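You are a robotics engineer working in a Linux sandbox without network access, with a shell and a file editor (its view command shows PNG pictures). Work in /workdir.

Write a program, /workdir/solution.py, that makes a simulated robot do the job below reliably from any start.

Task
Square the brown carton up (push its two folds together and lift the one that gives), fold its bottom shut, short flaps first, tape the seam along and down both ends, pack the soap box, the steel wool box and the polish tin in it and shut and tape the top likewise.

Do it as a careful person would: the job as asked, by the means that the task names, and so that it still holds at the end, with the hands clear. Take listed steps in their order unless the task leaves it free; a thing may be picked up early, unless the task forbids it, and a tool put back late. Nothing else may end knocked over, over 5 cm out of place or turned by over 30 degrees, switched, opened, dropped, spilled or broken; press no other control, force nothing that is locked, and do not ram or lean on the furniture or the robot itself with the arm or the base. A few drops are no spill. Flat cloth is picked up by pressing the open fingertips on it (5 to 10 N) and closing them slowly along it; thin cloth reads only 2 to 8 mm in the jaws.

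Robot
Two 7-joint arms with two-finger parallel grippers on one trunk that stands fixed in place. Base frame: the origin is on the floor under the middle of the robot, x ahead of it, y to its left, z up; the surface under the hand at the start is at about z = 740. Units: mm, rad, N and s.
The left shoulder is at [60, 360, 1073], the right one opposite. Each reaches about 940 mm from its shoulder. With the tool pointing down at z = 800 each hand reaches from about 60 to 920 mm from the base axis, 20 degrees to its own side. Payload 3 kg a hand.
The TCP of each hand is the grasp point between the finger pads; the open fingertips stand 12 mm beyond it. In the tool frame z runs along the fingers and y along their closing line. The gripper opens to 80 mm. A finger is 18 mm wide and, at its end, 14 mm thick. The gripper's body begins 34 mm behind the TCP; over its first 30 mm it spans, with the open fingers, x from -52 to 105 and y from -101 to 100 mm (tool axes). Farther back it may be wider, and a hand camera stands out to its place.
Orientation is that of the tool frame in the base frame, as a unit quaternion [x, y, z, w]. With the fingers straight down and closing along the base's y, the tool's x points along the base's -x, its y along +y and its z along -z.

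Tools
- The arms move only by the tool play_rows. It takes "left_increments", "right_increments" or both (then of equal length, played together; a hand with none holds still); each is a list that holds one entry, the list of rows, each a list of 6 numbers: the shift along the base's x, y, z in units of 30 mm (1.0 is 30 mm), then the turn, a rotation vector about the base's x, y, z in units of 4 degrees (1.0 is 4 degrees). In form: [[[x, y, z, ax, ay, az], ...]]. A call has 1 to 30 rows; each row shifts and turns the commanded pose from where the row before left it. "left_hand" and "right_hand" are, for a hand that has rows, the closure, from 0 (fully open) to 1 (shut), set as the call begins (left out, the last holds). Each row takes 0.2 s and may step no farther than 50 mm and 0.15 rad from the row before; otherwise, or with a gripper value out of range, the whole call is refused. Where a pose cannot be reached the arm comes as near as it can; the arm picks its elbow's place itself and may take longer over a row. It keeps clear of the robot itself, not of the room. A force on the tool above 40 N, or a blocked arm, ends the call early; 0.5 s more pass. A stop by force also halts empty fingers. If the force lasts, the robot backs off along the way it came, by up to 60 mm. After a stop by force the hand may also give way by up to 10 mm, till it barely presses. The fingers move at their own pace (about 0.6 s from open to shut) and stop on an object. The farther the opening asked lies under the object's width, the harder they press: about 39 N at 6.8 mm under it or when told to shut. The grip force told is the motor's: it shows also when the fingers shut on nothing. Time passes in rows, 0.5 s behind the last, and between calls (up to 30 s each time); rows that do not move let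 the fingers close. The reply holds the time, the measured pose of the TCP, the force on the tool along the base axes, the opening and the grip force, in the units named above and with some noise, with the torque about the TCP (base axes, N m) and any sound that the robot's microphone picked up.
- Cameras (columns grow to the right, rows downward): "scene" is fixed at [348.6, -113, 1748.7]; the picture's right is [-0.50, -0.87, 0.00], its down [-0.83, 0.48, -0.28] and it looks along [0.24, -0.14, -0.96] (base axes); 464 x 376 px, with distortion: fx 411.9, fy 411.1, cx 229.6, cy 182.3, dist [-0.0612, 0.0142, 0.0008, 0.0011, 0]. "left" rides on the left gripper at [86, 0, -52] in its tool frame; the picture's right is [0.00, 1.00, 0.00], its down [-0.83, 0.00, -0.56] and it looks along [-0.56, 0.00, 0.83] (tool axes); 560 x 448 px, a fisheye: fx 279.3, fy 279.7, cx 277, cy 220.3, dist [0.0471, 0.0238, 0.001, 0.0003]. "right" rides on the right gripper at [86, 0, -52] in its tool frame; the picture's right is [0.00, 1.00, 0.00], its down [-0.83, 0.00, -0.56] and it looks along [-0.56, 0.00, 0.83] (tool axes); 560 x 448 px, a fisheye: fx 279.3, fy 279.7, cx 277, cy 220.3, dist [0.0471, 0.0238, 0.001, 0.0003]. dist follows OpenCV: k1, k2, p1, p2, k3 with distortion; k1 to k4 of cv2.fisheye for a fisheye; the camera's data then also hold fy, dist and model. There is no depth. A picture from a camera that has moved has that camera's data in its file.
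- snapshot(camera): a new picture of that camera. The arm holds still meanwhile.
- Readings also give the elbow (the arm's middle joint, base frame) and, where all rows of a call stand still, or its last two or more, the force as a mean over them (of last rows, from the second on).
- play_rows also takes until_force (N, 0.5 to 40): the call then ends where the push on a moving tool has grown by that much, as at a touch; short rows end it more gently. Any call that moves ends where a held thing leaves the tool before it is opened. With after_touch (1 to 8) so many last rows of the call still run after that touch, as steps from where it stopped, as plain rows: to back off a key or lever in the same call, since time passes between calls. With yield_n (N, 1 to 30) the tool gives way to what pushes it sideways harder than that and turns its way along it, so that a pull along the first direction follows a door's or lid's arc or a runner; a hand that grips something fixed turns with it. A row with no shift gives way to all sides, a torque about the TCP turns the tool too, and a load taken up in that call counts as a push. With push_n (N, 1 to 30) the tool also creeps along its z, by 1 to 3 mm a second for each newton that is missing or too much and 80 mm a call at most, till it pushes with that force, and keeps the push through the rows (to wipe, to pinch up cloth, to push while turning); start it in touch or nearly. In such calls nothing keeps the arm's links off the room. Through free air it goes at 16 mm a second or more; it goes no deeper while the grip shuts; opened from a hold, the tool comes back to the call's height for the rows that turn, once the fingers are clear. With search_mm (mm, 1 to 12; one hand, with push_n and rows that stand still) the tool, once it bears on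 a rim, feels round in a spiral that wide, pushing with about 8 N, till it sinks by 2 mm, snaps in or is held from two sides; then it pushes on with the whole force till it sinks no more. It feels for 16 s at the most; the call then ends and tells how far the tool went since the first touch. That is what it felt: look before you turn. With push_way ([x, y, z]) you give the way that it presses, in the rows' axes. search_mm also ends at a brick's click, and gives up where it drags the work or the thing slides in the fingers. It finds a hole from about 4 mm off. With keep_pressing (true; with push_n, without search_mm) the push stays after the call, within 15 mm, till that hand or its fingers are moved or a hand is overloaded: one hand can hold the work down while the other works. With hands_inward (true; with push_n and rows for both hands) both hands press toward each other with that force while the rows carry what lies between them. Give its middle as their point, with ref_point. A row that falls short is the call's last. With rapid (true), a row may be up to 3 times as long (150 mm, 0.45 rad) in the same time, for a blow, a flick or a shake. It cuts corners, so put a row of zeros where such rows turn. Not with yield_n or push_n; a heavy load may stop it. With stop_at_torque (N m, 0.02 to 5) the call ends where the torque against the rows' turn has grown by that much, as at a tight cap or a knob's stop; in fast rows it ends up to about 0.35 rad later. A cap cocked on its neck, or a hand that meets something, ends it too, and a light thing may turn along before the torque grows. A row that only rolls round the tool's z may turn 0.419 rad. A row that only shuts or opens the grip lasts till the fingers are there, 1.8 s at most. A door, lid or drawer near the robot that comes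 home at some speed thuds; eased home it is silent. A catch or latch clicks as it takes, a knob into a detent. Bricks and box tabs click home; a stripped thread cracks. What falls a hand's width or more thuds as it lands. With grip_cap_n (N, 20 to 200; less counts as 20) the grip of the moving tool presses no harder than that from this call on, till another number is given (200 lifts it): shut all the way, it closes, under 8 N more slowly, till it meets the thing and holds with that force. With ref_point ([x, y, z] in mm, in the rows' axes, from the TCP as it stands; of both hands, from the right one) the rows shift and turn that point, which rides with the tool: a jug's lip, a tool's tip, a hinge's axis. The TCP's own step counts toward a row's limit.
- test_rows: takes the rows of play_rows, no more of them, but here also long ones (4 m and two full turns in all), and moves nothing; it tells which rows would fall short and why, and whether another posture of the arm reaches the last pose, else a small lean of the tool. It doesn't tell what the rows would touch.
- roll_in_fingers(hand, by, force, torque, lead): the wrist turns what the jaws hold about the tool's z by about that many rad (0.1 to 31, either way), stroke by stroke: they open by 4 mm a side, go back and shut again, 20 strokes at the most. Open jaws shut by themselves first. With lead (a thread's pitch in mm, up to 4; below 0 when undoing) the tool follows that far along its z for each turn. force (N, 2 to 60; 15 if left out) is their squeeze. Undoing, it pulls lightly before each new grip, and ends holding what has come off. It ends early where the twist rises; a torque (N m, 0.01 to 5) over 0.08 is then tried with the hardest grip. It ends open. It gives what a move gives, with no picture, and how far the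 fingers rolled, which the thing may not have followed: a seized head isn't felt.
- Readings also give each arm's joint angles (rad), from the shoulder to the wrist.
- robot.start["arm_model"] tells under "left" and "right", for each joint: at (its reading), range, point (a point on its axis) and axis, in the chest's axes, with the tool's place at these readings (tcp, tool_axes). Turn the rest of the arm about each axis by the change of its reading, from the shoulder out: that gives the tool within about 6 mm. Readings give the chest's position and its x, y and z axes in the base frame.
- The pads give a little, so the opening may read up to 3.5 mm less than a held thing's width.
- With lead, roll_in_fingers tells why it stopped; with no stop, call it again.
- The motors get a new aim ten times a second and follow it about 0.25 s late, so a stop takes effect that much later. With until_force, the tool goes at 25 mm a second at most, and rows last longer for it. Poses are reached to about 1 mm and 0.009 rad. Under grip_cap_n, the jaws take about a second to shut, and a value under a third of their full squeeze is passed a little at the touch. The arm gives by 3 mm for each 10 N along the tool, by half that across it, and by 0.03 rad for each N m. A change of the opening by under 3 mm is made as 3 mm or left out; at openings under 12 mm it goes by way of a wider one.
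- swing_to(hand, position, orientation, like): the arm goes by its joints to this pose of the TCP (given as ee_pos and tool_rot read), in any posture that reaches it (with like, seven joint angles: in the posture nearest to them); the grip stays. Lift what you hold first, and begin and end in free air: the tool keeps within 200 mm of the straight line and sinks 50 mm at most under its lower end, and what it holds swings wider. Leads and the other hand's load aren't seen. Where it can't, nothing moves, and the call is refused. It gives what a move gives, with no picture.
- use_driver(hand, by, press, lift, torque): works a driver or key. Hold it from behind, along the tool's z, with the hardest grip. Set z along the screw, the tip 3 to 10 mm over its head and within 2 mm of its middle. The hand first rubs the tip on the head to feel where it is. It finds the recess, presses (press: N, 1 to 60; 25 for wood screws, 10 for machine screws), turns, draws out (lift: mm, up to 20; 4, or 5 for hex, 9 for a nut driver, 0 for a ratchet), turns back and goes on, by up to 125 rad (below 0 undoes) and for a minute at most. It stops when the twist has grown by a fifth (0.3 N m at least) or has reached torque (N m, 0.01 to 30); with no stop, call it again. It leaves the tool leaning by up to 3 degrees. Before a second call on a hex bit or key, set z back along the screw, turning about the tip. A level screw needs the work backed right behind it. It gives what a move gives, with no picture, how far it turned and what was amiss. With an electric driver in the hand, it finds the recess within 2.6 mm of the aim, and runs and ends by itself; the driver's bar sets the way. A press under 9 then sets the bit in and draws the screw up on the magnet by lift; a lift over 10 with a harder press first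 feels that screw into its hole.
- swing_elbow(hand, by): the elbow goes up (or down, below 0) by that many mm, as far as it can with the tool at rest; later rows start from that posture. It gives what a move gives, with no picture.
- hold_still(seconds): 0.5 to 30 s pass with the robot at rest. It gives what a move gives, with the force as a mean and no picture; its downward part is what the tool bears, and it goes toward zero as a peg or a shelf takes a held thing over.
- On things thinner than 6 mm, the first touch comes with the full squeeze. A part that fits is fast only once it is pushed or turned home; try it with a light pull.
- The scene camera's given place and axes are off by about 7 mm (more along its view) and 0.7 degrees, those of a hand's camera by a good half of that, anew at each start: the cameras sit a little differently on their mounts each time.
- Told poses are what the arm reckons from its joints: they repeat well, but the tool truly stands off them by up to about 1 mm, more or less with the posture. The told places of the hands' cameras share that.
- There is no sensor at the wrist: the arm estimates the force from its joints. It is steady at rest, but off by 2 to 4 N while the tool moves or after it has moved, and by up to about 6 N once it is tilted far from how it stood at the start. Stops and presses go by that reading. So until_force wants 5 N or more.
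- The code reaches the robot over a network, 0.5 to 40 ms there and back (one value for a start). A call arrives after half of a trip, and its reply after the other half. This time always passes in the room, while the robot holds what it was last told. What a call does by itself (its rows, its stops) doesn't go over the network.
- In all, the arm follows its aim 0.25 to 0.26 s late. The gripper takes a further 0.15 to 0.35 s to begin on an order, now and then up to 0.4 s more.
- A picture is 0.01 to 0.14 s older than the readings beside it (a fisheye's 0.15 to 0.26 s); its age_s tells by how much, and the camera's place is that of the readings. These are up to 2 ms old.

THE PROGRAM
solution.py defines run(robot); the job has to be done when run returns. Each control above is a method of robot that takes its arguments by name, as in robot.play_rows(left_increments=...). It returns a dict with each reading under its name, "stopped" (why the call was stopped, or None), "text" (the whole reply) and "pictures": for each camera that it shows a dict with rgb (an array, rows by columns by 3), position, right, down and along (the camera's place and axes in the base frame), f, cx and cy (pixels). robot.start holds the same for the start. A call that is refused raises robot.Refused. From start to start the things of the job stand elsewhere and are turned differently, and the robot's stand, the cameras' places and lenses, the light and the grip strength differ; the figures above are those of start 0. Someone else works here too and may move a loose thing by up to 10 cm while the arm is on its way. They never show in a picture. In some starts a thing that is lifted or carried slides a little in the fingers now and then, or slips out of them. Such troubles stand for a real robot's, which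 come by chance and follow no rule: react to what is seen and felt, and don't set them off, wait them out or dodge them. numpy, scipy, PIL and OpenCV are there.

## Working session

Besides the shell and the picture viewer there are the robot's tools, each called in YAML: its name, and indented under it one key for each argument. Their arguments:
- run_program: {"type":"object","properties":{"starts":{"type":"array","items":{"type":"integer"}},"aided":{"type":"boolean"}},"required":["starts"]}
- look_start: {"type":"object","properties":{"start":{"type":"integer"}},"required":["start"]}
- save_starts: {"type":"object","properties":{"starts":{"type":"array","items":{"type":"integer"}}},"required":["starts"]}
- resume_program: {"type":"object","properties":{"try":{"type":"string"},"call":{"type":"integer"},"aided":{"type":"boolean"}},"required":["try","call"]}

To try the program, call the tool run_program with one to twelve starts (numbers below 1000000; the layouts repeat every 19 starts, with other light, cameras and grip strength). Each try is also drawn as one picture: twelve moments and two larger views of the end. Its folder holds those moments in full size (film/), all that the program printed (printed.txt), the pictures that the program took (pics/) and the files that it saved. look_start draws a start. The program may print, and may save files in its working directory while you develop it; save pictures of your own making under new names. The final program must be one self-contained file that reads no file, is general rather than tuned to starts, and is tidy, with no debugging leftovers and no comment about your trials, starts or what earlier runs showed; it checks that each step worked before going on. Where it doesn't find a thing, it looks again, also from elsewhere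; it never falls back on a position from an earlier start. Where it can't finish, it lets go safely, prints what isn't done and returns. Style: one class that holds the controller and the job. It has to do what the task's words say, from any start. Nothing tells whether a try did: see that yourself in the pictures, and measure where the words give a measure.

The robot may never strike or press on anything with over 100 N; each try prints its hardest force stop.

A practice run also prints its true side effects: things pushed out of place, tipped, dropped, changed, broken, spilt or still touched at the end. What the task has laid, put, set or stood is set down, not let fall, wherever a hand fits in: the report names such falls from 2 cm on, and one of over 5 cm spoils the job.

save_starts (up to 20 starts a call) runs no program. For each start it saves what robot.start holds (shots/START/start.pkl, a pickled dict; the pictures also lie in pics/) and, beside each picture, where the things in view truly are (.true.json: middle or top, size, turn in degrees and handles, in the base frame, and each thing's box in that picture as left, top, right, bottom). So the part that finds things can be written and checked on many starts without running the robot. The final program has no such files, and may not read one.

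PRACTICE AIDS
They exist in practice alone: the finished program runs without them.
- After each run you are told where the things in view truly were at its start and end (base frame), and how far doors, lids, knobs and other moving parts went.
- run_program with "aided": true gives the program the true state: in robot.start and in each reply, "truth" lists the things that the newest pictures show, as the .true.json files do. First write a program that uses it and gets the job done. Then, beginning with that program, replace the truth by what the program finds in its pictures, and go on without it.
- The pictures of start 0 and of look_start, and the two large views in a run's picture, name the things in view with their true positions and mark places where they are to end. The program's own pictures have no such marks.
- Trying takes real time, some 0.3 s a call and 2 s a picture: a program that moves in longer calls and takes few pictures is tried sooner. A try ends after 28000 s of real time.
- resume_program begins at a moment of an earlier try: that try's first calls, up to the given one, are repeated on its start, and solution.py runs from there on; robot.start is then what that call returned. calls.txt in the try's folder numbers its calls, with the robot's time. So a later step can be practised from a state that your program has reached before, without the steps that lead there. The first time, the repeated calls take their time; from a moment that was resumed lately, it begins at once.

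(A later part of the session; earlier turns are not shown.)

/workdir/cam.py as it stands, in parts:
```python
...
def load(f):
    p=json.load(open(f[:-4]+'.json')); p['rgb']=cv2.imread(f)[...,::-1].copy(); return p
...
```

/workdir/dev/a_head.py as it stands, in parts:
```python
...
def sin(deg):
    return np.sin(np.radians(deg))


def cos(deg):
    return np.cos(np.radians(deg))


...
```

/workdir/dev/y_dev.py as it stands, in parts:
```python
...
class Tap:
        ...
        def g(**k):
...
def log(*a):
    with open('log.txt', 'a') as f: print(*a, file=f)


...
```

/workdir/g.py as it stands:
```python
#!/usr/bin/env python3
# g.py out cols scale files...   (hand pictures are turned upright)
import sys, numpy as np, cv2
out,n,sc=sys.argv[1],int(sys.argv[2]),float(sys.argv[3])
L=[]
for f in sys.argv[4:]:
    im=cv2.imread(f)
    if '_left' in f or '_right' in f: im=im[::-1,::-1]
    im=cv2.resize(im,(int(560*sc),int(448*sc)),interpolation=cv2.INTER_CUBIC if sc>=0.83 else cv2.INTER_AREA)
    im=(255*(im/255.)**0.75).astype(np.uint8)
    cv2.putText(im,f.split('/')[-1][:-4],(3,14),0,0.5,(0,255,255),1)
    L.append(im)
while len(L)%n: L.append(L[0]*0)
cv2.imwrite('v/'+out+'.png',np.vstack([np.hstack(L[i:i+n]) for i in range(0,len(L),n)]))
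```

```bash
cd /workdir && ./lg 024 9 5
```

```text
== step 5 square_up [] after call 35 t=64
square_up @36 L F[-1,0,1] w45 R F[0,-2,2] w45 | [523,-4,742] y-90 t0 W2
square_up @37 L F[0,15,3] w45 R F[-1,-17,1] w45 | [524,-4,742] y-90 t0 W12
square_up @38 L F[-2,3,-2] w45 R F[0,-6,6] w45 | [524,-15,745] y-90 t2 W94
square_up @39 L F[-2,2,-3] w45 R F[0,-4,4] w45 | [524,-15,746] y-89 t2 W97
square_up @40 L F[-3,-2,-1] w45 R F[-1,-2,4] w45 | [524,-12,747] y-90 t3 W118
square_up @41 L F[-1,-2,-3] w45 R F[0,-2,3] w45 | [524,-12,742] y-90 t0 W115
square_up @42 L F[-2,-1,-2] w45 R F[1,-4,7] w45 | [525,-5,742] y-90 t0 W135
square_up @43 L F[-1,-1,-3] w45 R F[1,-4,7] w45 | [525,-5,742] y-90 t0 W135
square_up @44 L F[-1,-1,-2] w45 R F[1,-4,7] w45 | [525,-5,742] y-90 t0 W135
square_up @45 L F[-1,-1,-2] w45 R F[0,0,3] w45 | [524,-3,742] y-90 t0 W92
square_up @46 L F[-3,-2,-1] w45 R F[-1,-2,-1] w45 | [524,-3,742] y-90 t0 W92
square_up @47 L F[0,1,0] w80 R F[-1,-1,2] w80 | [524,-3,742] y-90 t0 W92
square_up @48 L F[0,0,0] w80 R F[-2,0,1] w80 | [524,-3,742] y-90 t0 W92
 note: left hand out of reach, approached as far as the arm can: row 1
square_up @49 L F[0,0,0] w80 R F[0,-1,1] w80 | [524,-3,742] y-90 t0 W92
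 note: right hand out of reach, approached as far as the arm can: row 1
== step 6 stand_bottom_up [] after call 49 t=109
 located: off [1. 4.2 0. ] 0
stand_bot @52 L F[-4,-2,0] w64 R F[2,-2,-1] w64 | [524,-3,742] y-90 t0 W92
stand_bot @53 L F[-4,8,0] w64 R F[2,-12,0] w64 | [525,-1,742] y-90 t0 W89
stand_bot @54 L F[-5,7,-2] w64 R F[1,-11,-1] w64 | [448,0,880] y-90 t90 W89
stand_bot @55 L F[-6,8,-2] w64 R F[1,-14,0] w64 | [447,0,868] y-90 t90 W89
stand_bot @56 L F[-6,-3,-2] w64 R F[1,-1,0] w64 | [446,0,866] y-90 t90 W89
stand_bot @57 L F[-5,-2,-2] w64 R F[1,-2,0] w64 | [446,0,866] y-90 t90 W89
stand_bot @58 L F[1,0,1] w80 R F[0,0,0] w80 | [446,0,866] y-90 t90 W89
stand_bot @59 L F[0,0,2] w80 R F[-2,0,2] w80 | [446,0,866] y-90 t90 W89
 note: left hand out of reach, approached as far as the arm can: row 1
stand_bot @60 L F[0,0,2] w80 R F[-2,0,2] w80 | [446,0,866] y-90 t90 W89
 note: right hand out of reach, approached as far as the arm can: row 1
== step 7 carry_to [] after call 60 t=132
 located: off [-1.5 -0.5 0. ] -0.3
carry_to @63 L F[2,1,1] w40 R F[-1,-3,0] w80 | [446,0,866] y-90 t90 W89
carry_to @64 L F[0,1,2] w40 R F[-3,-3,1] w80 | [446,0,866] y-90 t90 W89
carry_to @65 L F[-1,1,2] w3 R F[-3,-3,1] w80 | [446,0,866] y-90 t90 W89
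carry_to @66 L F[0,0,-1] w3 R F[-3,-3,1] w80 | [444,1,881] y-90 t92 B0,-1,0,0 T0,0,0,0 W89
carry_to @67 L F[0,-1,0] w3 R F[-2,-3,2] w80 | [509,77,880] y-170 t93 B0,-1,0,0 T0,0,0,0 W87
carry_to @68 L F[0,0,0] w3 R F[-2,-2,2] w80 | [509,74,867] y-170 t90 W87
carry_to @69 L F[0,0,0] w40 R F[-2,-2,2] w80 | [509,74,866] y-170 t90 W87
carry_to @70 L F[0,0,2] w40 R F[-2,-2,3] w80 | [509,74,866] y-170 t90 W87
carry_to @71 L F[0,0,1] w80 R F[0,-1,-1] w80 | [509,74,866] y-170 t90 W87
carry_to @72 L F[0,0,2] w80 R F[-2,-1,1] w80 | [509,74,866] y-170 t90 W87
 note: left hand out of reach, approached as far as the arm can: row 1
carry_to @73 L F[0,0,2] w80 R F[-2,-1,1] w80 | [509,74,866] y-170 t90 W87
 note: right hand out of reach, approached as far as the arm can: row 1
== step 8 fold_short_flaps [177, 146] after call 73 t=153
 located: off [-1. -2.2 0. ] 0.1
fold_shor @76 L F[1,0,0] w80 R F[-1,-2,2] w80 | [509,74,866] y-170 t90 W87
fold_shor @77 L F[-4,-2,2] w80 R F[4,-2,4] w80 | [496,70,866] y-168 t90 B-1,-1,146,138 T0,0,0,0 W92
fold_shor @78 L F[-4,-2,2] w80 R F[3,-2,4] w80 | [496,70,866] y-168 t90 B-1,-1,146,139 T0,0,0,0 W92
fold_shor @79 L F[-4,-2,2] w80 R F[3,-2,4] w80 | [496,70,866] y-168 t90 B-1,-1,147,139 T0,0,0,0 W92
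fold_shor @80 L F[0,0,1] w80 R F[-1,-2,2] w80 | [499,71,866] y-168 t90 B-1,-1,89,84 T0,0,0,0 W91
fold_shor @81 L F[0,0,2] w80 R F[0,0,1] w80 | [499,71,866] y-168 t90 B-1,-1,89,84 T0,0,0,0 W91
fold_shor @82 L F[1,0,3] w80 R F[0,1,1] w80 | [499,71,866] y-168 t90 B-1,-1,89,84 T0,0,0,0 W91
 note: left hand out of reach, approached as far as the arm can: row 1
fold_shor @83 L F[0,0,3] w80 R F[0,1,1] w80 | [499,71,866] y-168 t90 B-1,-1,89,84 T0,0,0,0 W91
 note: right hand out of reach, approached as far as the arm can: row 1
== step 9 fold_long_flaps [177, 0] after call 83 t=181
 located: off [-2.2 -1. 0. ] 2.3
fold_long @86 L F[-4,0,-1] w80 R F[-1,-4,-1] w80 | [499,71,866] y-168 t90 B-1,-1,89,84 T0,0,0,0 W91
fold_long @87 L F[-1,-5,12] w80 R F[0,0,8] w80 | [500,71,866] y-167 t90 B90,90,90,90 T0,0,0,0 W90
fold_long @88 L F[-1,-4,12] w80 R F[0,-1,7] w80 | [500,71,866] y-167 t90 B90,90,90,90 T0,0,0,0 W90
fold_long @89 L F[-4,-1,13] w80 R F[1,-2,6] w80 | [495,66,866] y-167 t90 B90,90,90,90 T2,0,0,0 W92
fold_long @90 L F[-4,0,13] w80 R F[1,-2,-1] w80 | [495,66,866] y-167 t90 B90,90,90,90 T2,0,0,0 W92
== step 10 take_gun [] after call 90 t=199
take_gun @91 L F[-2,0,14] w80 R F[-1,0,2] w50 | [495,66,866] y-167 t90 B90,90,90,90 T2,0,?,0 W92
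take_gun @92 L F[-2,0,13] w80 R F[-2,-1,0] w50 | [495,66,866] y-167 t90 B90,90,90,90 T2,0,?,0 W92
take_gun @93 L F[-2,0,13] w80 R F[-1,-2,1] w22 | [495,66,866] y-167 t90 B90,90,90,90 T2,0,?,0 W92
take_gun @94 L F[-1,0,13] w80 R F[0,-2,-3] w22 | [495,66,866] y-167 t90 B90,90,90,90 T2,0,?,0 W92
take_gun @95 L F[-2,0,13] w80 R F[-2,-1,-2] w22 | [495,66,866] y-167 t90 B90,90,90,90 T2,0,?,0 W92
== step 11 tape [177] after call 95 t=210
 located: off [-1.8 -4.8 0. ] 0.6
tape @98 L F[-4,0,14] w80 R F[2,-5,-4] w22 | [495,66,866] y-167 t90 B90,90,90,90 T2,0,?,0 W92
tape @99 L F[-2,-1,12] w80 R F[1,-3,-3] w22 | [495,66,866] y-167 t90 B90,90,90,90 T2,0,?,0 W92
tape @100 L F[-3,0,13] w80 R F[5,-1,-7] w22 | [495,66,866] y-167 t90 B90,90,90,90 T2,0,?,0 W92
tape @101 L F[-3,0,13] w80 R F[2,-4,-5] w22 | [495,66,866] y-167 t90 B90,90,90,90 T2,0,?,0 W92
tape @102 L F[-2,0,12] w80 R F[0,-2,-3] w22 | [495,66,866] y-167 t90 B90,90,90,90 T2,0,?,0 W92
 note: heard: rip
tape @103 L F[-2,0,13] w80 R F[2,-2,-3] w22 | [495,66,866] y-167 t90 B90,90,90,90 T2,0,?,0 W92
tape @104 L F[-4,-1,-2] w80 R F[0,-3,-2] w22 | [494,67,866] y-167 t90 B90,90,90,90 T?,0,0,0 W92
tape @105 L F[-6,0,13] w80 R F[1,-3,-2] w22 | [495,66,866] y-167 t90 B90,90,90,90 T?,0,0,0 W92
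tape @106 L F[-4,0,13] w80 R F[2,-4,-2] w22 | [494,67,866] y-167 t90 B90,90,90,90 T?,0,0,0 W92
 note: heard: rip, rip, rip, rip, rip
tape @107 L F[-5,0,13] w80 R F[-1,-5,-4] w22 j4:0.10 | [495,66,866] y-167 t90 B90,90,90,90 T?,0,0,0 W92
 note: heard: rip
tape @108 L F[0,2,11] w80 R F[-16,-12,22] w27 j4:0.12 | [522,82,866] y-164 t90 B90,90,90,90 T0,4,?,0 W92
tape @109 L F[0,0,12] w80 R F[2,-3,-8] w23 j4:0.17 | [524,82,866] y-164 t90 B90,90,90,90 T0,3,?,0 W92
tape @110 L F[-1,0,12] w80 R F[0,-3,-5] w23 | [524,82,866] y-164 t90 B90,90,90,90 T0,3,?,0 W92
tape @111 L F[-1,0,12] w80 R F[1,-4,-6] w23 | [524,82,866] y-164 t90 B90,90,90,90 T0,3,?,0 W92
tape @112 L F[-1,0,13] w80 R F[1,-3,-5] w23 | [524,82,866] y-164 t90 B90,90,90,90 T0,3,?,0 W92
tape @113 L F[-1,-1,13] w80 R F[2,-4,-5] w23 | [524,82,866] y-164 t90 B90,90,90,90 T0,3,?,0 W92
tape @114 L F[0,0,12] w80 R F[2,-2,-4] w23 | [524,82,866] y-164 t90 B90,90,90,90 T0,3,?,0 W92
tape @115 L F[0,0,13] w80 R F[0,-2,-5] w22 | [524,82,866] y-164 t90 B90,90,90,90 T0,3,?,0 W92
tape @116 L F[-4,-2,-1] w80 R F[2,-1,-5] w22 | [522,83,866] y-164 t90 B90,90,90,90 T0,1,?,0 W92
tape @117 L F[-4,-3,-1] w80 R F[1,-2,-6] w22 | [522,83,866] y-164 t90 B90,90,90,90 T?,1,0,0 W92
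== step 12 return_gun [] after call 117 t=255
return_gu @118 L F[-4,-3,-1] w80 R F[-2,-1,-2] w22 | [522,83,866] y-164 t90 B90,90,90,90 T?,1,0,0 W92
 note: heard: snap
return_gu @119 L F[-4,-3,-1] w80 R F[0,0,0] w22 | [522,83,866] y-164 t90 B90,90,90,90 T?,1,0,0 W92
return_gu @120 L F[-4,-3,-1] w80 R F[-2,-2,1] w50 | [522,83,866] y-164 t90 B90,90,90,90 T?,1,0,0 W92
return_gu @121 L F[-4,-2,-1] w80 R F[-1,-1,1] w50 | [522,83,866] y-164 t90 B90,90,90,90 T?,1,0,0 W92
return_gu @122 L F[-3,-2,-2] w80 R F[0,-2,0] w50 | [522,83,866] y-164 t90 B90,90,90,90 T?,1,0,0 W92
return_gu @123 L F[0,0,1] w80 R F[-1,-1,0] w80 | [522,83,866] y-164 t90 B90,90,90,90 T0,1,0,0 W92
return_gu @124 L F[0,0,1] w80 R F[-1,0,1] w80 | [522,83,866] y-164 t90 B90,90,90,90 T0,1,0,0 W92
 note: left hand out of reach, approached as far as the arm can: row 1
return_gu @125 L F[0,0,1] w80 R F[-1,0,0] w80 | [522,83,866] y-164 t90 B90,90,90,90 T0,1,0,0 W92
 note: right hand out of reach, approached as far as the arm can: row 1
 goods soap [440, 340, 757] y180 t0; stee [550, 400, 760] y180 t0; poli [440, 460, 756] y-75 t0; red [574, -536, 769] y10 t0;
== step 13 turn_upright [] after call 125 t=271
 located: off [31.5 17.8 0. ] 2.9
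turn_upri @128 L F[-6,0,0] w64 R F[3,-2,0] w64 | [522,83,866] y-164 t90 B90,90,90,90 T0,1,0,0 W92
turn_upri @129 L F[-8,7,3] w64 R F[3,-11,-1] w64 | [523,82,866] y-164 t90 B90,90,90,90 T0,0,0,0 W92
turn_upri @130 L F[-8,5,-2] w64 R F[3,-10,2] w64 | [526,83,870] y-15 t90 B90,90,90,90 T0,0,0,0 W92
turn_upri @131 L F[-9,5,-1] w64 R F[2,-9,3] w64 | [525,83,860] y40 t90 B90,90,90,90 T0,0,0,0 W92
turn_upri @132 L F[-6,-3,-1] w64 R F[2,-4,-2] w64 | [524,82,854] y106 t88 B90,90,89,89 T0,0,0,0 W92
turn_upri @133 L F[-5,-3,-2] w64 R F[0,-3,-1] w64 | [524,82,854] y106 t88 B90,90,89,89 T0,0,0,0 W92
turn_upri @134 L F[0,0,1] w80 R F[0,-1,1] w80 | [524,82,854] y106 t88 B90,90,89,89 T0,0,0,0 W92
turn_upri @135 L F[-1,0,1] w80 R F[-1,-2,1] w80 | [524,82,854] y106 t88 B90,90,89,89 T0,0,0,0 W92
 note: left hand out of reach, approached as far as the arm can: row 1
turn_upri @136 L F[-1,-1,1] w80 R F[-1,-2,1] w80 | [524,82,854] y106 t88 B90,90,89,89 T0,0,0,0 W92
 note: right hand out of reach, approached as far as the arm can: row 1
turn_upri @137 L F[-6,-1,1] w64 R F[2,-3,0] w64 | [524,82,854] y106 t88 B90,90,89,89 T0,0,0,0 W92
turn_upri @138 L F[-6,5,1] w64 R F[3,-13,2] w64 | [526,82,855] y106 t88 B90,90,89,89 T0,0,0,0 W92
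turn_upri @139 L F[-5,5,-2] w64 R F[2,-10,0] w64 | [528,84,808] y17 t90 B90,90,89,89 T0,0,0,0 W92
turn_upri @140 L F[-5,5,-3] w64 R F[0,-9,1] w64 | [527,83,797] y17 t90 B90,90,89,89 T0,0,0,0 W92
turn_upri @141 L F[-4,-2,-1] w64 R F[1,-1,0] w64 | [526,84,792] y17 t90 B90,90,89,89 T0,0,0,0 W92
turn_upri @142 L F[-5,-2,-2] w64 R F[0,-2,-1] w64 | [526,84,792] y17 t90 B90,90,89,89 T0,0,0,0 W92
turn_upri @143 L F[0,0,1] w80 R F[-2,-3,1] w80 | [526,84,792] y17 t90 B90,90,89,89 T0,0,0,0 W92
turn_upri @144 L F[0,0,0] w80 R F[-2,-3,1] w80 | [526,84,792] y17 t90 B90,90,89,89 T0,0,0,0 W92
 note: left hand out of reach, approached as far as the arm can: row 1
turn_upri @145 L F[0,0,0] w80 R F[-2,-3,1] w80 | [526,84,792] y17 t90 B90,90,89,89 T0,0,0,0 W92
 note: right hand out of reach, approached as far as the arm can: row 1
== step 14 spread_long_flaps [102.75] after call 145 t=312
 located: off [-1. -0.2 0. ] 1.6
spread_lo @148 L F[-2,-2,0] w60 R F[0,-2,0] w60 | [526,84,792] y17 t90 B90,90,89,89 T0,0,0,0 W92
spread_lo @149 L F[-2,-4,4] w60 R F[-2,-1,4] w60 | [525,83,792] y18 t90 B90,90,89,89 T-71,-70,0,0 W92
spread_lo @150 L F[-2,-4,5] w60 R F[0,-1,4] w60 | [525,83,792] y18 t90 B90,90,89,89 T-71,-71,0,0 W92
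spread_lo @151 L F[-2,-2,-1] w60 R F[-2,-3,1] w60 | [525,83,792] y18 t90 B90,90,89,89 T-40,-39,0,0 W92
spread_lo @152 L F[0,1,2] w80 R F[-1,-2,0] w80 | [525,83,792] y18 t90 B90,90,89,89 T-40,-39,0,0 W92
spread_lo @153 L F[0,1,2] w80 R F[-1,-1,0] w80 | [525,83,792] y18 t90 B90,90,89,89 T-40,-39,0,0 W92
 note: left hand out of reach, approached as far as the arm can: row 1
spread_lo @154 L F[0,0,2] w80 R F[-1,-1,0] w80 | [525,83,792] y18 t90 B90,90,89,89 T-40,-39,0,0 W92
 note: right hand out of reach, approached as far as the arm can: row 1
== step 15 pack ['polish tin', 1, 33, 42] after call 154 t=331
 located: off [-0.2 -1. 0. ] 0
pack @157 L F[1,0,2] w76 R F[0,-2,1] w80 | [525,83,792] y18 t90 B90,90,89,89 T-40,-39,0,0 W92
pack @158 L F[0,0,2] w76 R F[0,-2,1] w80 | [525,83,792] y18 t90 B90,90,89,89 T-40,-39,0,0 W92
pack @159 L F[2,-1,5] w76 R F[0,-2,1] w80 | [525,83,792] y18 t90 B90,90,89,89 T-40,-39,0,0 W92
pack @160 L F[1,1,6] w54 R F[0,-2,1] w80 | [525,83,792] y18 t90 B90,90,89,89 T-40,-39,0,0 W92
pack @161 L F[3,0,1] w54 R F[-1,-2,2] w80 | [525,83,792] y18 t90 B90,90,89,89 T-40,-39,0,0 W92
pack @162 L F[1,2,3] w54 R F[1,-2,2] w80 | [525,83,792] y18 t90 B90,90,89,89 T-40,-39,0,0 W92
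pack @163 L F[2,1,4] w54 R F[-1,-1,2] w80 | [525,83,792] y18 t90 B90,90,89,89 T-40,-39,0,0 W92
pack @164 L F[2,2,2] w54 R F[-1,-1,2] w80 | [525,83,792] y18 t90 B90,90,89,89 T-40,-39,0,0 W92
 note: the left forearm leant on something, up to 6 N
pack @165 L F[1,2,3] w74 R F[-1,-1,2] w80 | [525,83,792] y18 t90 B90,90,89,89 T-40,-39,0,0 W92
 note: the left forearm leant on something, up to 6 N
pack @166 L F[2,1,2] w74 R F[-1,-1,1] w80 | [525,83,792] y18 t90 B90,90,89,89 T-40,-39,0,0 W92
 note: the left forearm leant on something, up to 5 N
pack @167 L F[2,0,2] w0 R F[0,-2,2] w80 | [525,83,792] y18 t90 B90,90,89,89 T-40,-39,0,0 W92
pack @168 L F[2,2,2] w0 R F[-1,-1,2] w80 | [525,83,792] y18 t90 B90,89,89,89 T-40,-39,0,0 W92
pack @169 L F[2,2,2] w32 R F[-1,-1,3] w80 | [525,83,792] y18 t90 B90,89,89,89 T-40,-39,0,0 W92
pack @170 L F[2,2,3] w64 R F[-1,-1,3] w80 | [525,83,792] y18 t90 B90,89,89,89 T-40,-39,0,0 W92
pack @171 L F[2,2,2] w64 R F[0,-1,2] w80 | [525,83,792] y18 t90 B90,89,89,89 T-40,-39,0,0 W92
pack @172 L F[2,1,3] w64 R F[0,-2,2] w80 | [525,83,792] y18 t90 B90,89,89,89 T-40,-39,0,0 W92
pack @173 L F[1,1,0] w80 R F[0,-2,1] w80 | [525,83,792] y18 t90 B90,89,89,89 T-40,-39,0,0 W92
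pack @174 L F[1,1,0] w80 R F[0,-2,1] w80 | [525,83,792] y18 t90 B90,89,89,89 T-40,-39,0,0 W92
 note: left hand out of reach, approached as far as the arm can: row 1
pack @175 L F[1,1,0] w80 R F[0,-2,1] w80 | [525,83,792] y18 t90 B90,89,89,89 T-40,-39,0,0 W92
 note: right hand out of reach, approached as far as the arm can: row 1
 goods soap [440, 340, 757] y180 t0; stee [550, 400, 760] y180 t0; poli [608, 75, 763] y-114 t0; red [574, -536, 769] y10 t0;
== step 16 pack ['soap box', -1, 25, 21] after call 175 t=367
 located: off [0. 0. 0.] 0
pack @178 L F[0,-1,1] w70 R F[0,-1,1] w80 | [525,83,792] y18 t90 B90,89,89,? T-40,-39,0,0 W92
pack @179 L F[0,-1,1] w70 R F[-1,-1,1] w80 | [525,83,792] y18 t90 B90,89,89,? T-40,-39,0,0 W92
pack @180 L F[1,-1,0] w70 R F[-1,-1,0] w80 | [525,83,792] y18 t90 B90,89,89,89 T-40,-39,0,0 W92
pack @181 L F[1,-2,0] w50 R F[-1,-1,0] w80 | [525,83,792] y18 t90 B90,89,89,89 T-40,-39,0,0 W92
pack @182 L F[1,-1,-1] w50 R F[0,-2,2] w80 | [525,83,792] y18 t90 B90,89,89,? T-40,-39,0,0 W92
pack @183 L F[2,0,1] w50 R F[-1,-2,1] w80 | [525,83,792] y18 t90 B90,89,89,89 T-40,-39,0,0 W92
pack @184 L F[2,0,0] w50 R F[-2,-1,1] w80 | [525,82,792] y18 t90 B90,89,89,89 T-40,-39,0,-1 W92
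pack @185 L F[1,1,0] w50 R F[-2,-1,1] w80 | [526,81,792] y18 t90 B90,89,89,89 T-40,-39,0,-1 W92
pack @186 L F[1,1,2] w68 R F[-2,-1,1] w80 | [526,81,792] y18 t90 B90,89,89,89 T-40,-39,0,-1 W92
pack @187 L F[2,0,1] w68 R F[-2,-1,1] w80 | [526,81,792] y18 t90 B90,89,89,89 T-40,-39,0,-1 W92
pack @188 L F[2,1,3] w0 R F[-3,-1,1] w80 | [526,81,792] y18 t90 B89,89,89,89 T-40,-39,0,-1 W92
pack @189 L F[2,-1,2] w0 R F[-3,-1,0] w80 | [525,81,792] y18 t90 B89,89,89,89 T-40,-39,-1,-1 W92
pack @190 L F[2,-1,2] w32 R F[-3,-1,0] w80 | [525,81,792] y18 t90 B89,89,89,89 T-40,-39,-1,-1 W92
pack @191 L F[1,-1,3] w64 R F[-3,-1,0] w80 | [525,81,792] y18 t90 B89,89,89,89 T-40,-39,-1,-1 W92
pack @192 L F[0,1,2] w64 R F[-3,-1,0] w80 | [525,81,792] y18 t90 B89,89,89,89 T-40,-39,-1,-1 W92
pack @193 L F[2,1,2] w64 R F[-2,-2,1] w80 | [525,81,792] y18 t90 B89,89,89,89 T-40,-39,-1,-1 W92
pack @194 L F[0,0,2] w80 R F[-2,-2,2] w80 | [525,81,792] y18 t90 B89,89,89,89 T-40,-39,-1,-1 W92
pack @195 L F[0,0,2] w80 R F[-2,-2,2] w80 | [525,81,792] y18 t90 B89,89,89,89 T-40,-39,-1,-1 W92
 note: left hand out of reach, approached as far as the arm can: row 1
pack @196 L F[0,0,2] w80 R F[-2,-2,2] w80 | [525,81,792] y18 t90 B89,89,89,89 T-40,-39,-1,-1 W92
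 note: right hand out of reach, approached as far as the arm can: row 1
 goods soap [468, 7, 764] y107 t0; stee [550, 400, 760] y180 t0; poli [608, 74, 763] y-114 t0; red [574, -536, 769] y10 t0;
== step 17 pack ['steel wool box', 0, 25, 21] after call 196 t=403
 located: off [0.8 -1.5 0. ] 0.8
pack @199 L F[1,-1,0] w72 R F[0,-2,2] w80 | [525,81,792] y18 t90 B89,89,89,? T-40,-39,-1,-1 W92
pack @200 L F[1,-1,1] w72 R F[0,-2,2] w80 | [525,81,792] y18 t90 B89,89,89,? T-40,-39,-1,-1 W92
pack @201 L F[2,-1,0] w72 R F[0,-2,2] w80 | [525,81,792] y18 t90 B89,89,89,? T-40,-39,-1,-1 W92
pack @202 L F[1,-1,0] w52 R F[0,-2,2] w80 | [525,81,792] y18 t90 B89,89,89,? T-40,-39,-1,-1 W92
pack @203 L F[1,-1,0] w52 R F[0,-1,3] w80 | [525,81,792] y18 t90 B89,89,89,? T-40,-39,-1,-1 W92
pack @204 L F[2,2,2] w52 R F[-1,-2,1] w80 | [525,81,792] y18 t90 B89,89,89,89 T-40,-39,-1,-1 W92
pack @205 L F[2,0,3] w52 R F[0,-1,1] w80 | [525,81,792] y18 t90 B89,89,89,89 T-40,-39,-1,-1 W92
pack @206 L F[2,2,2] w52 R F[0,-1,1] w80 | [525,81,792] y18 t90 B89,89,89,89 T-40,-39,-1,-1 W92
pack @207 L F[2,2,3] w63 R F[0,-2,1] w80 | [525,81,792] y18 t90 B89,89,89,89 T-40,-39,-1,-1 W92
pack @208 L F[2,0,3] w63 R F[-1,-1,1] w80 | [525,81,792] y18 t90 B89,89,89,89 T-40,-39,-1,-1 W92
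pack @209 L F[2,1,2] w63 R F[0,-1,1] w80 | [525,81,792] y18 t90 B89,89,89,89 T-40,-39,-1,-1 W92
pack @210 L F[2,-1,0] w80 R F[-1,-3,0] w80 | [525,81,792] y18 t90 B89,89,89,89 T-40,-39,-1,-1 W92
pack @211 L F[2,0,0] w80 R F[-1,-2,0] w80 | [525,81,792] y18 t90 B89,89,89,89 T-40,-39,-1,-1 W92
 note: left hand out of reach, approached as far as the arm can: row 1
pack @212 L F[2,-1,0] w80 R F[-1,-2,0] w80 | [525,81,792] y18 t90 B89,89,89,89 T-40,-39,-1,-1 W92
 note: right hand out of reach, approached as far as the arm can: row 1
 goods soap [468, 7, 764] y107 t0; stee [541, 28, 764] y108 t0; poli [608, 74, 763] y-114 t0; red [574, -536, 769] y10 t0;
== step 18 fold_short_flaps [102.75, 141] after call 212 t=428
 located: off [0. 0. 0.] 0
fold_shor @215 L F[0,0,1] w80 R F[0,-2,2] w80 | [525,81,792] y18 t90 B89,?,89,89 T-40,-39,-1,-1 W92
fold_shor @216 L F[-6,-3,3] w80 R F[4,2,4] w80 | [527,82,792] y18 t90 B89,89,89,89 T-40,-39,135,131 W92
fold_shor @217 L F[-5,-3,3] w80 R F[4,2,4] w80 | [527,82,792] y18 t90 B90,90,89,89 T-40,-39,136,131 W92
fold_shor @218 L F[-5,-3,3] w80 R F[3,1,4] w80 | [527,82,792] y18 t90 B90,90,89,89 T-40,-39,136,131 W92
fold_shor @219 L F[0,0,1] w80 R F[1,-3,0] w80 | [521,83,792] y20 t90 B90,90,89,89 T-40,-34,82,79 W92
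fold_shor @220 L F[1,-1,1] w80 R F[-3,-1,1] w80 | [521,83,792] y20 t90 B90,90,89,89 T-40,-34,82,79 W92
fold_shor @221 L F[0,0,1] w80 R F[-2,-1,1] w80 | [521,83,792] y20 t90 B90,90,89,89 T-40,-34,82,79 W92
 note: left hand out of reach, approached as far as the arm can: row 1
fold_shor @222 L F[0,-1,0] w80 R F[0,-3,0] w80 | [521,83,792] y20 t90 B90,90,89,89 T-40,-34,82,79 W92
 note: right hand out of reach, approached as far as the arm can: row 1
== step 19 fold_long_flaps [102.75, -50] after call 222 t=456
 located: off [-1.2 2.2 0. ] 1.6
fold_long @225 L F[-4,0,-1] w80 R F[0,-1,0] w80 | [521,83,792] y20 t90 B90,90,89,89 T-40,-34,82,79 W92
fold_long @226 L F[-4,4,3] w80 R F[2,-8,3] w80 | [522,78,792] y19 t90 B90,90,89,89 T17,15,82,80 W90
 note: stopped in row 19 (left hand): the force on the tool passed its limit at 51 N (the readings are from after the stop); the commanded pose is now the measured one
FAILED stopped in row 19 (left hand): the force on the tool passed its limit at 51 N (the readings are from after the stop); the commanded pose is now the measured one
```

View /workdir/runs/024_start9/film.png

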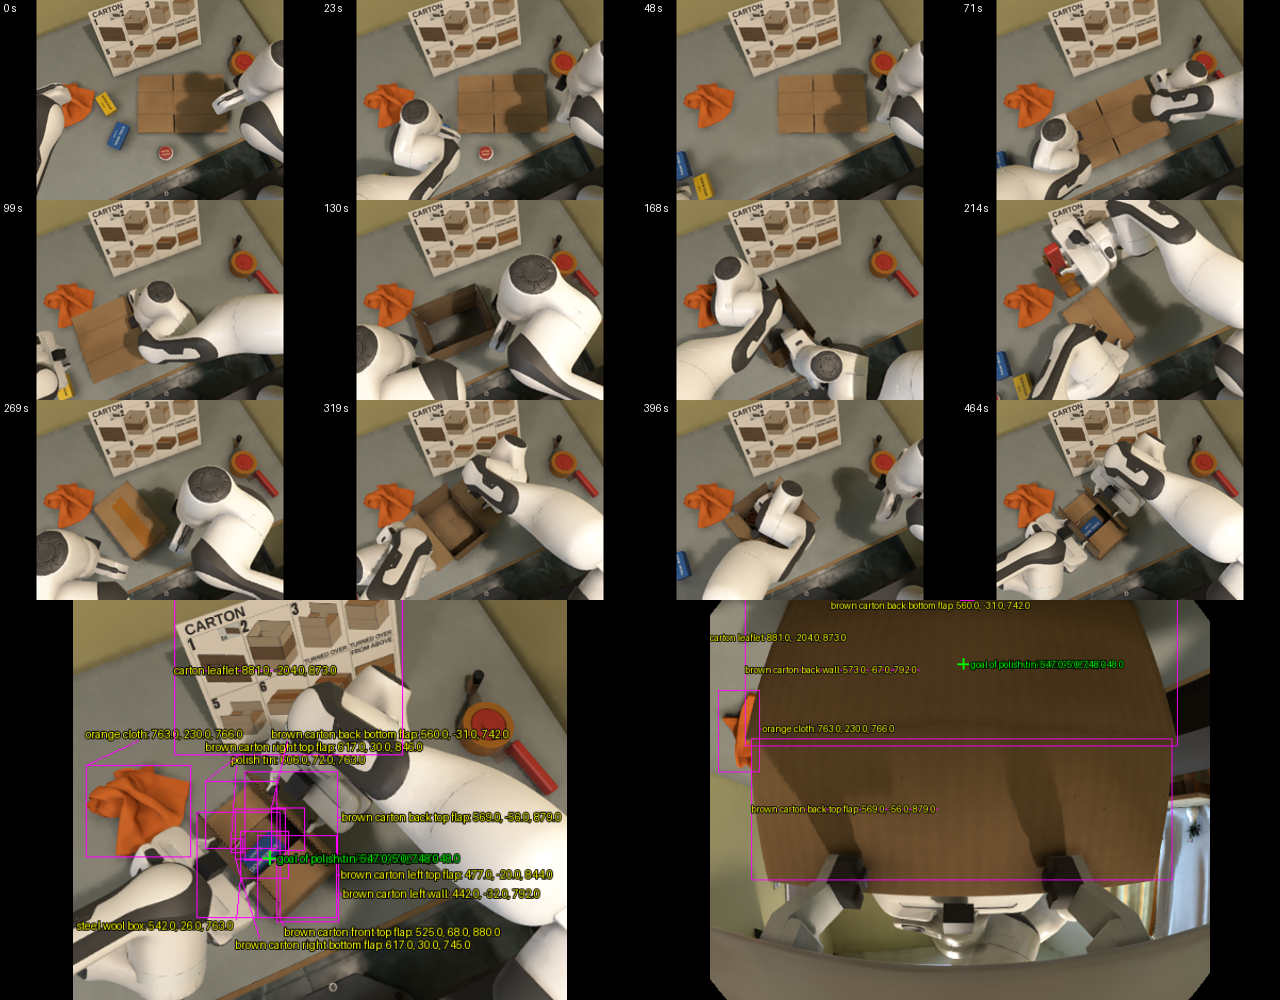

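```bash
cd /workdir
cat > lg <<'E'
#!/usr/bin/env python3
# lg RUN START [fromstep] [tostep] [v]   only changes are shown unless v
import sys,re
a=sys.argv; lo=int(a[3]) if len(a)>3 else 0; hi=int(a[4]) if len(a)>4 else 99; v=len(a)>5; s=0; last=None; lastF=None
for l in open('/workdir/runs/%s_start%s/log.txt'%(a[1],a[2])):
    l=re.sub(r' +',' ',l.rstrip()).replace('[ ','['); l=re.sub(r'\.0\b','',l)
    if l.startswith('== step'): s=int(l.split()[2])
    if not lo<=s<=hi or l.endswith('as far as the arm can: row 1'): continue
    m=re.match(r'\S* @(\d+) L F\[(.*?)\] (.*?) R F\[(.*?)\] (w\S+(?: j\S+)?) (.*)',l)
    if not m: print(l); continue
    n,fl,wl,fr,wr,rest=m.groups(); F=[int(x) for x in (fl+','+fr).split(',')]; parts=rest.replace('| ','').split()
    new=[p for p in parts if (last is None or p not in last) and '?' not in p]; last=parts if '?' not in rest or last is None else last+new
    o=''
    for h,f,w,k in(('L',fl,wl,0),('R',fr,wr,3)):
        if v or lastF is None or max(abs(x-y) for x,y in zip(F[k:k+3],lastF[k:k+3]))>=(6 if max(map(abs,F[k:k+3]))<7 else 3) or 'j' in w: o+=' %s%s %s'%(h,f,w)
    lastF=F
    if o or new: print('@'+n+o,*new)
E
python3 - <<'E'
import pickle,numpy as np
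np.set_printoptions(precision=2,suppress=True,linewidth=200)
rec=pickle.load(open('runs/024_start9/rec.pkl','rb'))
for n,tag,name,k,o in rec:
    if n in(225,226): print(n,o['left_joint angles'],o['left_ee_pos'],o['left_elbow'])
    if 95<=n<=110 and name=='play_rows': print(n,o['right_force'],o['right_moment'],o['right_width'])
E
ls runs/024_start9/pics | tr '\n' ' '
```

```text
95 [-1.5, -0.9, -1.8] [-0.02, 0.0, -0.17] 21.9
98 [1.7, -5.0, -3.7] [-0.1, -0.12, 0.15] 21.9
99 [1.3, -2.7, -3.3] [-0.34, -0.01, 0.15] 21.9
100 [5.4, -0.8, -6.8] [0.21, -0.38, 0.4] 21.9
101 [2.3, -3.6, -4.6] [0.09, -0.47, 0.09] 21.9
102 [0.0, -2.5, -3.0] [0.08, 0.26, 0.03] 21.9
103 [1.9, -1.8, -2.9] [0.13, 0.03, 0.3] 21.9
104 [0.1, -3.3, -1.7] [0.04, 0.06, 0.09] 21.9
105 [0.6, -3.4, -1.6] [-0.04, 0.03, 0.1] 21.9
106 [1.9, -4.2, -1.7] [0.01, -0.17, 0.38] 21.9
107 [-0.7, -5.0, -4.0] [-0.1, 0.11, 0.24] 21.9
108 [-16.4, -12.0, 21.7] [0.55, -1.98, 0.19] 26.6
109 [1.7, -2.7, -8.2] [0.18, 0.23, 0.24] 23.4
110 [-0.1, -3.0, -4.6] [-0.13, 0.15, 0.08] 23.4
225 [2.061, -0.913, -1.693, 2.618, 0.995, -0.188, -2.171] [494.3, 150.0, 879.5] [253.1, 548.2, 1257.9]
226 [2.297, -0.831, -1.719, 2.468, 1.002, -0.168, -2.016] [522.6, 75.3, 910.9] [281.0, 486.1, 1276.9]
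000_left.json 000_left.png 000_right.json 000_right.png 000_scene.json 000_scene.png 066_left.json 066_left.png 067_right.json 067_right.png 080_left.json 080_left.png 081_right.json 081_right.png 095_left.json 095_left.png 096_right.json 096_right.png 108_left.json 108_left.png 109_right.json 109_right.png 122_left.json 122_left.png 123_right.json 123_right.png 157_left.json 157_left.png 158_right.json 158_right.png 179_left.json 179_left.png 180_right.json 180_right.png 189_left.json 189_left.png 190_right.json 190_right.png 212_left.json 212_left.png 213_right.json 213_right.png 235_left.json 235_left.png 236_right.json 236_right.png 252_left.json 252_left.png 253_right.json 253_right.png 263_left.json 263_left.png 264_right.json 264_right.png 267_scene.json 267_scene.png 268_left.json 268_left.png 269_right.json 269_right.png 
```

```bash
cd /workdir && python3 - <<'E'
import pickle,numpy as np
from scipy.spatial.transform import Rotation as Rot
np.set_printoptions(precision=1,suppress=True,linewidth=200)
rec=pickle.load(open('runs/024_start9/rec.pkl','rb'))
for n,tag,name,k,o in rec:
    if 92<=n<=120 and name=='play_rows':
        T={t['name']:t for t in o['truth']}; g=T.get('red tape gun')
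        R=Rot.from_quat(o['right_tool_rot']).as_matrix()
        if g and n in (92,93,94,95,98,99,100,101,102,103,106,107,108,109,115,118,119): print(n,R.T@(np.array(g['centre'])-o['right_ee_pos']),{a:b for a,b in g.items() if a in('yaw','tilt')})
        if n==100: print(g)
E
./g.py a 3 0.8 runs/024_start9/pics/{122_left,123_right,157_left,158_right,179_left,252_left}.png
```

```text
92 [-37.2  17.1   1.4] {'yaw': 10.0, 'tilt': 0}
93 [-37.7  17.9   1.6] {'yaw': 10.0, 'tilt': 0}
94 [-37.7  17.7   1.8] {'yaw': 10.0, 'tilt': 0}
95 [-37.9  16.9   1.6] {'yaw': 10.0, 'tilt': 0}
98 [-38.   17.5   1.5] {'yaw': 13.0, 'tilt': 90}
99 [-38.4  17.1   1.9] {'yaw': 13.0, 'tilt': 90}
100 [-38.2  17.1   1.8] {'yaw': 14.0, 'tilt': 90}
{'name': 'red tape gun', 'centre': [670.0, 29.0, 1014.0], 'size': [307.0, 125.0, 58.0], 'yaw': 14.0, 'tilt': 90, 'foot_top_z': [854.0, 1174.0], 'handles': [[642.0, 23.0, 1105.0]]}
101 [-38.3  17.3   1.7] {'yaw': 13.0, 'tilt': 90}
102 [-37.9  17.2   1.3] {'yaw': 13.0, 'tilt': 90}
103 [-37.9  17.    2. ] {'yaw': 13.0, 'tilt': 90}
106 [-37.8  16.5   1.9] {'yaw': 13.0, 'tilt': 90}
107 [-38.2  16.7   2. ] {'yaw': 13.0, 'tilt': 90}
108 [-29.2  24.7   1.2] {'yaw': 14.0, 'tilt': 92}
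109 [-38.2  14.    3.1] {'yaw': 15.0, 'tilt': 91}
115 [-38.1  16.    2.5] {'yaw': 16.0, 'tilt': 91}
118 [-38.1  17.8   3. ] {'yaw': 10.0, 'tilt': 2}
119 [-37.6  17.4   2.5] {'yaw': 10.0, 'tilt': 1}
```

View /workdir/v/a.png

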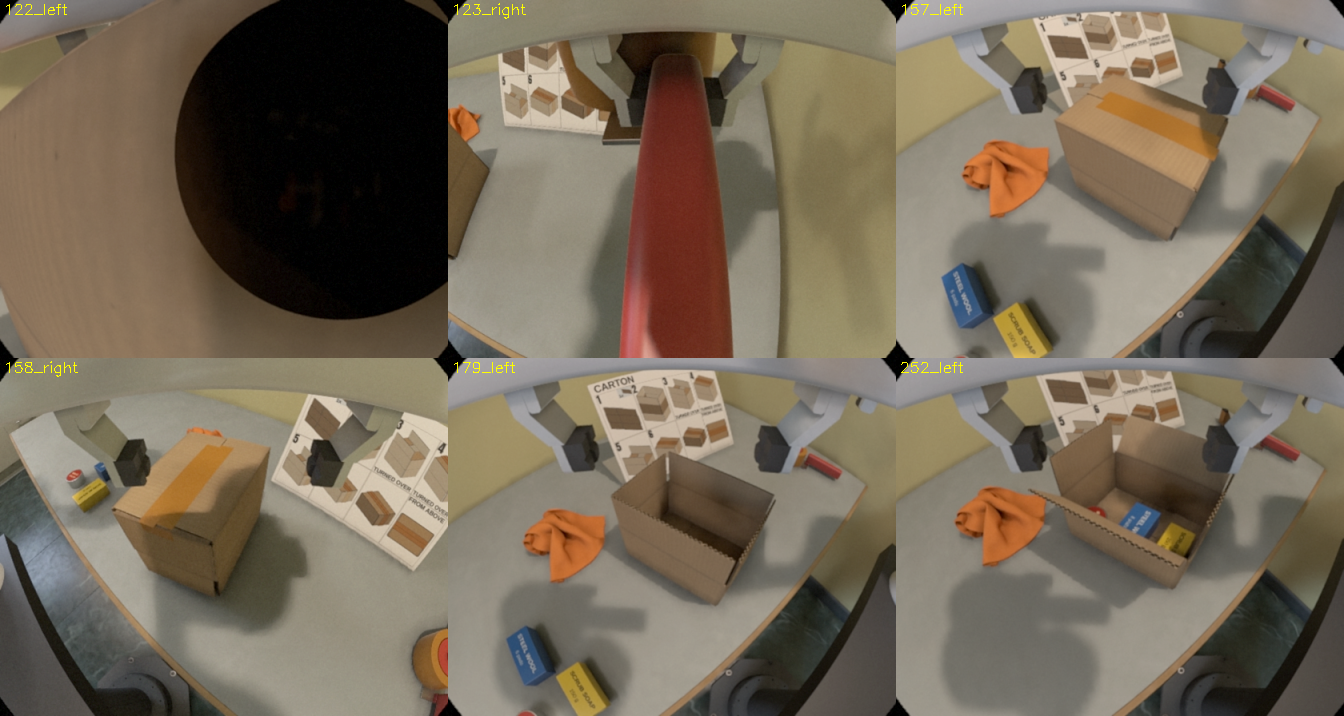

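```bash
cd /workdir && sed -n '/^def run/,$p' runs/018_start9/solution.py | head -24 | cut -c1-220; cat runs/018_start9/log.txt | sed 's/  */ /g' | cut -c1-150 | head -48
```

```text
def run(robot):
    b = Bot(robot)
    s=rot(Z,19)@X; n=np.cross(Z,s); P=np.array([571,-175,918.75])
    b.cmd['left']=(b.cmd['left'][0]-4.6*Z,b.cmd['left'][1])
    ROL=np.array([-179.5,-33.5,1])
    def gun(d,z,al):
        a=np.radians(al); R=frame(n,x=-s*np.cos(a)+Z*np.sin(a))
        return P+s*d+Z*z-R@ROL,R
    F=np.array([s,n,Z])
    def st(t):
        p,M=b.pose('right'); p=p+M@ROL-P; c=b.truth['brown carton']
        b.log(t,'@',b.n,'rol',F@p,'F',F@b.force('right'),'M%.2f'%(n@b.o['right_moment']),'w',b.o['right_width'],'LF',F@b.force('left'),c['centre'],c['yaw'],c['tilt'],[b.truth['brown carton %s bottom flap'%k]['now'] for k
    def go(d,z,al,step=6):
        o=b.move(left=b.cmd['left'],right=gun(d,z,al),step=step,hold=2,turn=0.08); st('go %.0f %.0f %s'%(d,z,al)); assert not o['stopped'] and o['right_width']<25
        return 'snap' in o['text']
    E=113.5+12
    go(E-3,-55,86); go(E-3,-8,86); go(E-1,4,86,3); go(E-8,13,80,3); go(E-20,14,72,3); go(95,10,70); go(50,10,70)
    R2=frame(-n*np.cos(np.radians(40))-Z*np.sin(np.radians(40)),x=-Z)
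    H=lambda dz:(P+10*s+48*n+dz*Z-R2@[9,0,12],R2)
    b.move(left=(b.cmd['left'][0]+20*n+20*Z,None),right=b.cmd['right'],step=8,hold=1); st('left off')
    b.move(left=H(20),right=b.cmd['right'],grip={'left':70},step=15)
    b.move(left=H(-6),right=b.cmd['right'],step=8,hold=2); st('left on')
    go(-30,10,62,10); go(-108,10,50,10); go(-E+7,9,45,3); go(-E+1,2,42,3); go(-E+2,-8,42,3); go(-E+3,-30,42); go(-E+3,-60,42)
    b.snap('scene'); b.snap('right')
 note@1: the right upper arm leant on something, up to 7 N
go 122 -55 86 @ 1 rol [128.6 -0.1 -55.4] F [ 6.8 -1.4 -6.8] M-0.93 w 22.1 LF [-5.1 1. 14. ] [545.0, -104.0, 866.0] -160.0 90 [90.3, 90.3]
 note@2: heard: rip, rip
go 122 -8 86 @ 2 rol [127.6 -0.5 -8.4] F [ 4.1 -3.4 -6.2] M-0.76 w 22.1 LF [-5.5 0.9 14. ] [545.0, -104.0, 867.0] -160.0 90 [90.3, 90.3]
go 124 4 86 @ 3 rol [125.4 -0.8 4. ] F [ 1.9 -3.2 -5.3] M-0.20 w 22.1 LF [-5.1 0.9 14. ] [545.0, -104.0, 866.0] -160.0 90 [90.3, 90.3]
go 118 13 80 @ 4 rol [116.7 -0.4 13.4] F [ 0.5 -0.6 -6.2] M-0.03 w 21.9 LF [-4.8 1. 14.1] [545.0, -104.0, 866.0] -160.0 90 [90.3, 90.3]
go 106 14 72 @ 5 rol [105.2 0.2 14.6] F [ 0. -1.7 -6.2] M0.03 w 21.9 LF [-5.1 1.1 13.8] [545.0, -104.0, 866.0] -160.0 90 [90.3, 90.3]
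 note@6: heard: rip
go 95 10 70 @ 6 rol [96.2 0.6 13.1] F [ 0.8 -2.4 1.6] M-0.14 w 21.9 LF [-4.7 1.1 13.7] [545.0, -104.0, 866.0] -160.0 90 [90.3, 90.3]
 note@7: heard: rip, rip
go 50 10 70 @ 7 rol [52.7 0.3 13.1] F [ 1.9 -1.6 6.7] M-0.36 w 21.9 LF [-4.6 0.8 13.8] [545.0, -104.0, 866.0] -160.0 90 [90.3, 90.3]
left off @ 8 rol [52.1 1.1 13.2] F [ 0.8 -3.1 3.4] M-0.21 w 21.9 LF [-2.8 0.4 2.7] [544.0, -102.0, 866.0] -160.0 90 [90.3, 90.3]
left on @ 10 rol [51.8 0.1 13.1] F [ 1.1 -3.8 3.1] M-0.14 w 21.9 LF [-4.4 1.3 14. ] [545.0, -102.0, 866.0] -160.0 90 [90.3, 90.3]
 note@11: heard: rip, rip
go -30 10 62 @ 11 rol [-27.4 1.4 13. ] F [ 2.1 -2.9 2.2] M-0.34 w 21.9 LF [-4.4 1.8 14. ] [545.0, -102.0, 866.0] -160.0 90 [90.3, 90.3]
 note@12: heard: rip, rip
go -108 10 50 @ 12 rol [-105.8 1. 12.4] F [ 3.8 -2.6 1.1] M-0.47 w 21.9 LF [-4.2 1.6 14. ] [545.0, -102.0, 866.0] -160.0 90 [90.3, 90.3]
go -118 9 45 @ 13 rol [-117.8 -0. 9.8] F [ 1.9 -3. -5.2] M0.23 w 21.9 LF [-4.2 1.7 14.4] [545.0, -102.0, 866.0] -160.0 90 [90.3, 90.3]
go -124 2 42 @ 14 rol [-124.3 0.7 3. ] F [ 2.4 -2.1 -3.9] M-0.00 w 21.9 LF [-4.5 1.3 14.3] [545.0, -102.0, 866.0] -160.0 90 [90.3, 90.3]
 note@15: heard: rip
go -124 -8 42 @ 15 rol [-124.1 0.8 -6.3] F [-4. -6.3 0.1] M0.12 w 21.9 LF [-4.1 1.7 14.2] [545.0, -102.0, 866.0] -160.0 90 [90.3, 90.2]
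go -122 -30 42 @ 16 rol [-123.8 0.8 -29.8] F [-0.6 -1.8 -6.9] M0.36 w 22.1 LF [-2.5 0.4 14.4] [546.0, -102.0, 866.0] -160.0 90 [90.3, 90.2]
go -122 -60 42 @ 17 rol [-123.7 1.1 -59.7] F [ 0.1 -1.9 -2.6] M0.58 w 22.1 LF [-2.5 0.5 14.3] [546.0, -102.0, 866.0] -160.0 90 [90.3, 90.2]
go -122 -60 48 @ 20 rol [-123.7 0.6 -59.9] F [-1.5 -2.3 -5.9] M0.49 w 22.1 LF [-2.5 0.4 14.4] [546.0, -102.0, 866.0] -160.0 90 [90.3, 90.2]
 note@21: heard: snap
go -123 -60 52 @ 21 rol [-125.6 0.5 -59.7] F [-4.5 -5.6 -2.6] M0.89 w 22.1 LF [-2.1 0.5 14.2] [546.0, -102.0, 866.0] -160.0 90 [90.3, 90.2]
go -140 -60 52 @ 23 rol [-139.7 1.1 -59.1] F [ 0.9 -3.8 -4.6] M0.15 w 22.1 LF [-2.3 0.6 14.5] [546.0, -102.0, 866.0] -160.0 90 [90.3, 90.2]
go -166 -50 52 @ 24 rol [-164.7 0.7 -49.1] F [ 1. -2.1 -4.9] M0.05 w 22.1 LF [-2.3 0.4 14.1] [546.0, -102.0, 866.0] -160.0 90 [90.3, 90.2]
go -166 60 80 @ 25 rol [-164.3 0.6 61.9] F [ 0.4 -2.8 -4.1] M-0.10 w 22.1 LF [-2.8 0.8 14.6] [546.0, -102.0, 866.0] -160.0 90 [90.3, 90.1]
```

```bash
cd /workdir && cat > rol.py <<'E'
import pickle,numpy as np,sys
from scipy.spatial.transform import Rotation as Rot
np.set_printoptions(precision=1,suppress=True,linewidth=200)
rec=pickle.load(open('runs/%s_start%s/rec.pkl'%(sys.argv[1],sys.argv[2]),'rb')); T={}
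for n,tag,name,k,o in rec:
    T.update({t['name']:t for t in o.get('truth') or []})
    if tag=='tape' and name=='play_rows' and (len(sys.argv)<4 or int(sys.argv[3])<=n<=int(sys.argv[4])):
        c=T['brown carton']; y=np.radians((c['yaw']+90)%180-90); a=np.array([np.cos(y),np.sin(y),0]); F=np.array([a,np.cross([0,0,1],a),[0,0,1]])
        P=np.mean([T['brown carton'+w]['centre'] for w in('',' back wall',' left wall',' right wall')],0); P[2]+=52.25
        R=Rot.from_quat(o['right_tool_rot']).as_matrix(); p=o['right_ee_pos']+R@[-179.5,-33.5,1]
        print(n,F@(p-P),'a%.1f'%np.degrees(np.arctan2(R[2,0],-R[:,0]@a)),'F',F@o['right_force'],'M%.2f'%(F[1]@o['right_moment']),o['right_width'],P,[l[7:] for l in o['text'].split('\n') if l.startswith('heard')] or '')
E
python3 rol.py 024 9 99 110
```

```text
99 [137.3   0.2 -50.9] a83.9 F [ 0.7 -2.9 -3.3] M0.07 21.9 [515.   -8.  918.2] 
100 [125.8   0.2 -50.6] a83.2 F [ 5.1 -2.  -6.8] M-0.42 21.9 [515.   -8.  918.2] 
101 [125.3   0.2  -6.4] a83.3 F [ 1.4 -4.  -4.6] M-0.48 21.9 [515.   -8.  918.2] 
102 [68.5  0.4 12.5] a72.0 F [-0.6 -2.4 -3. ] M0.24 21.9 [515.   -8.  918.2] ['rip']
103 [61.   0.7 12.4] a71.9 F [ 1.4 -2.2 -2.9] M-0.00 21.9 [515.   -8.  918.2] 
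104 [60.6 -0.  12.5] a72.0 F [-0.6 -3.2 -1.7] M0.05 21.9 [514.8  -7.  918.2] 
105 [60.9  0.3 12.4] a71.9 F [-0.2 -3.4 -1.6] M0.04 21.9 [515.   -8.  918.2] 
106 [-108.    -0.7   12.1] a50.0 F [ 0.9 -4.5 -1.7] M-0.17 21.9 [514.8  -7.2 918.2] ['rip, rip, rip, rip, rip']
107 [-125.9    1.3   -6.5] a42.3 F [-1.8 -4.7 -4. ] M0.13 21.9 [515.   -8.  918.2] ['rip']
108 [-151.4    2.5  -45.4] a37.8 F [-19.1  -7.   21.7] M-2.05 26.6 [545.8   9.2 918.2] 
109 [-161.1    0.8  -62.6] a48.4 F [ 0.9 -3.1 -8.2] M0.17 23.4 [548.2   9.2 918.5] 
110 [-160.1    0.9  -61.8] a51.9 F [-0.9 -2.9 -4.6] M0.18 23.4 [548.2   9.2 918.5] 
```

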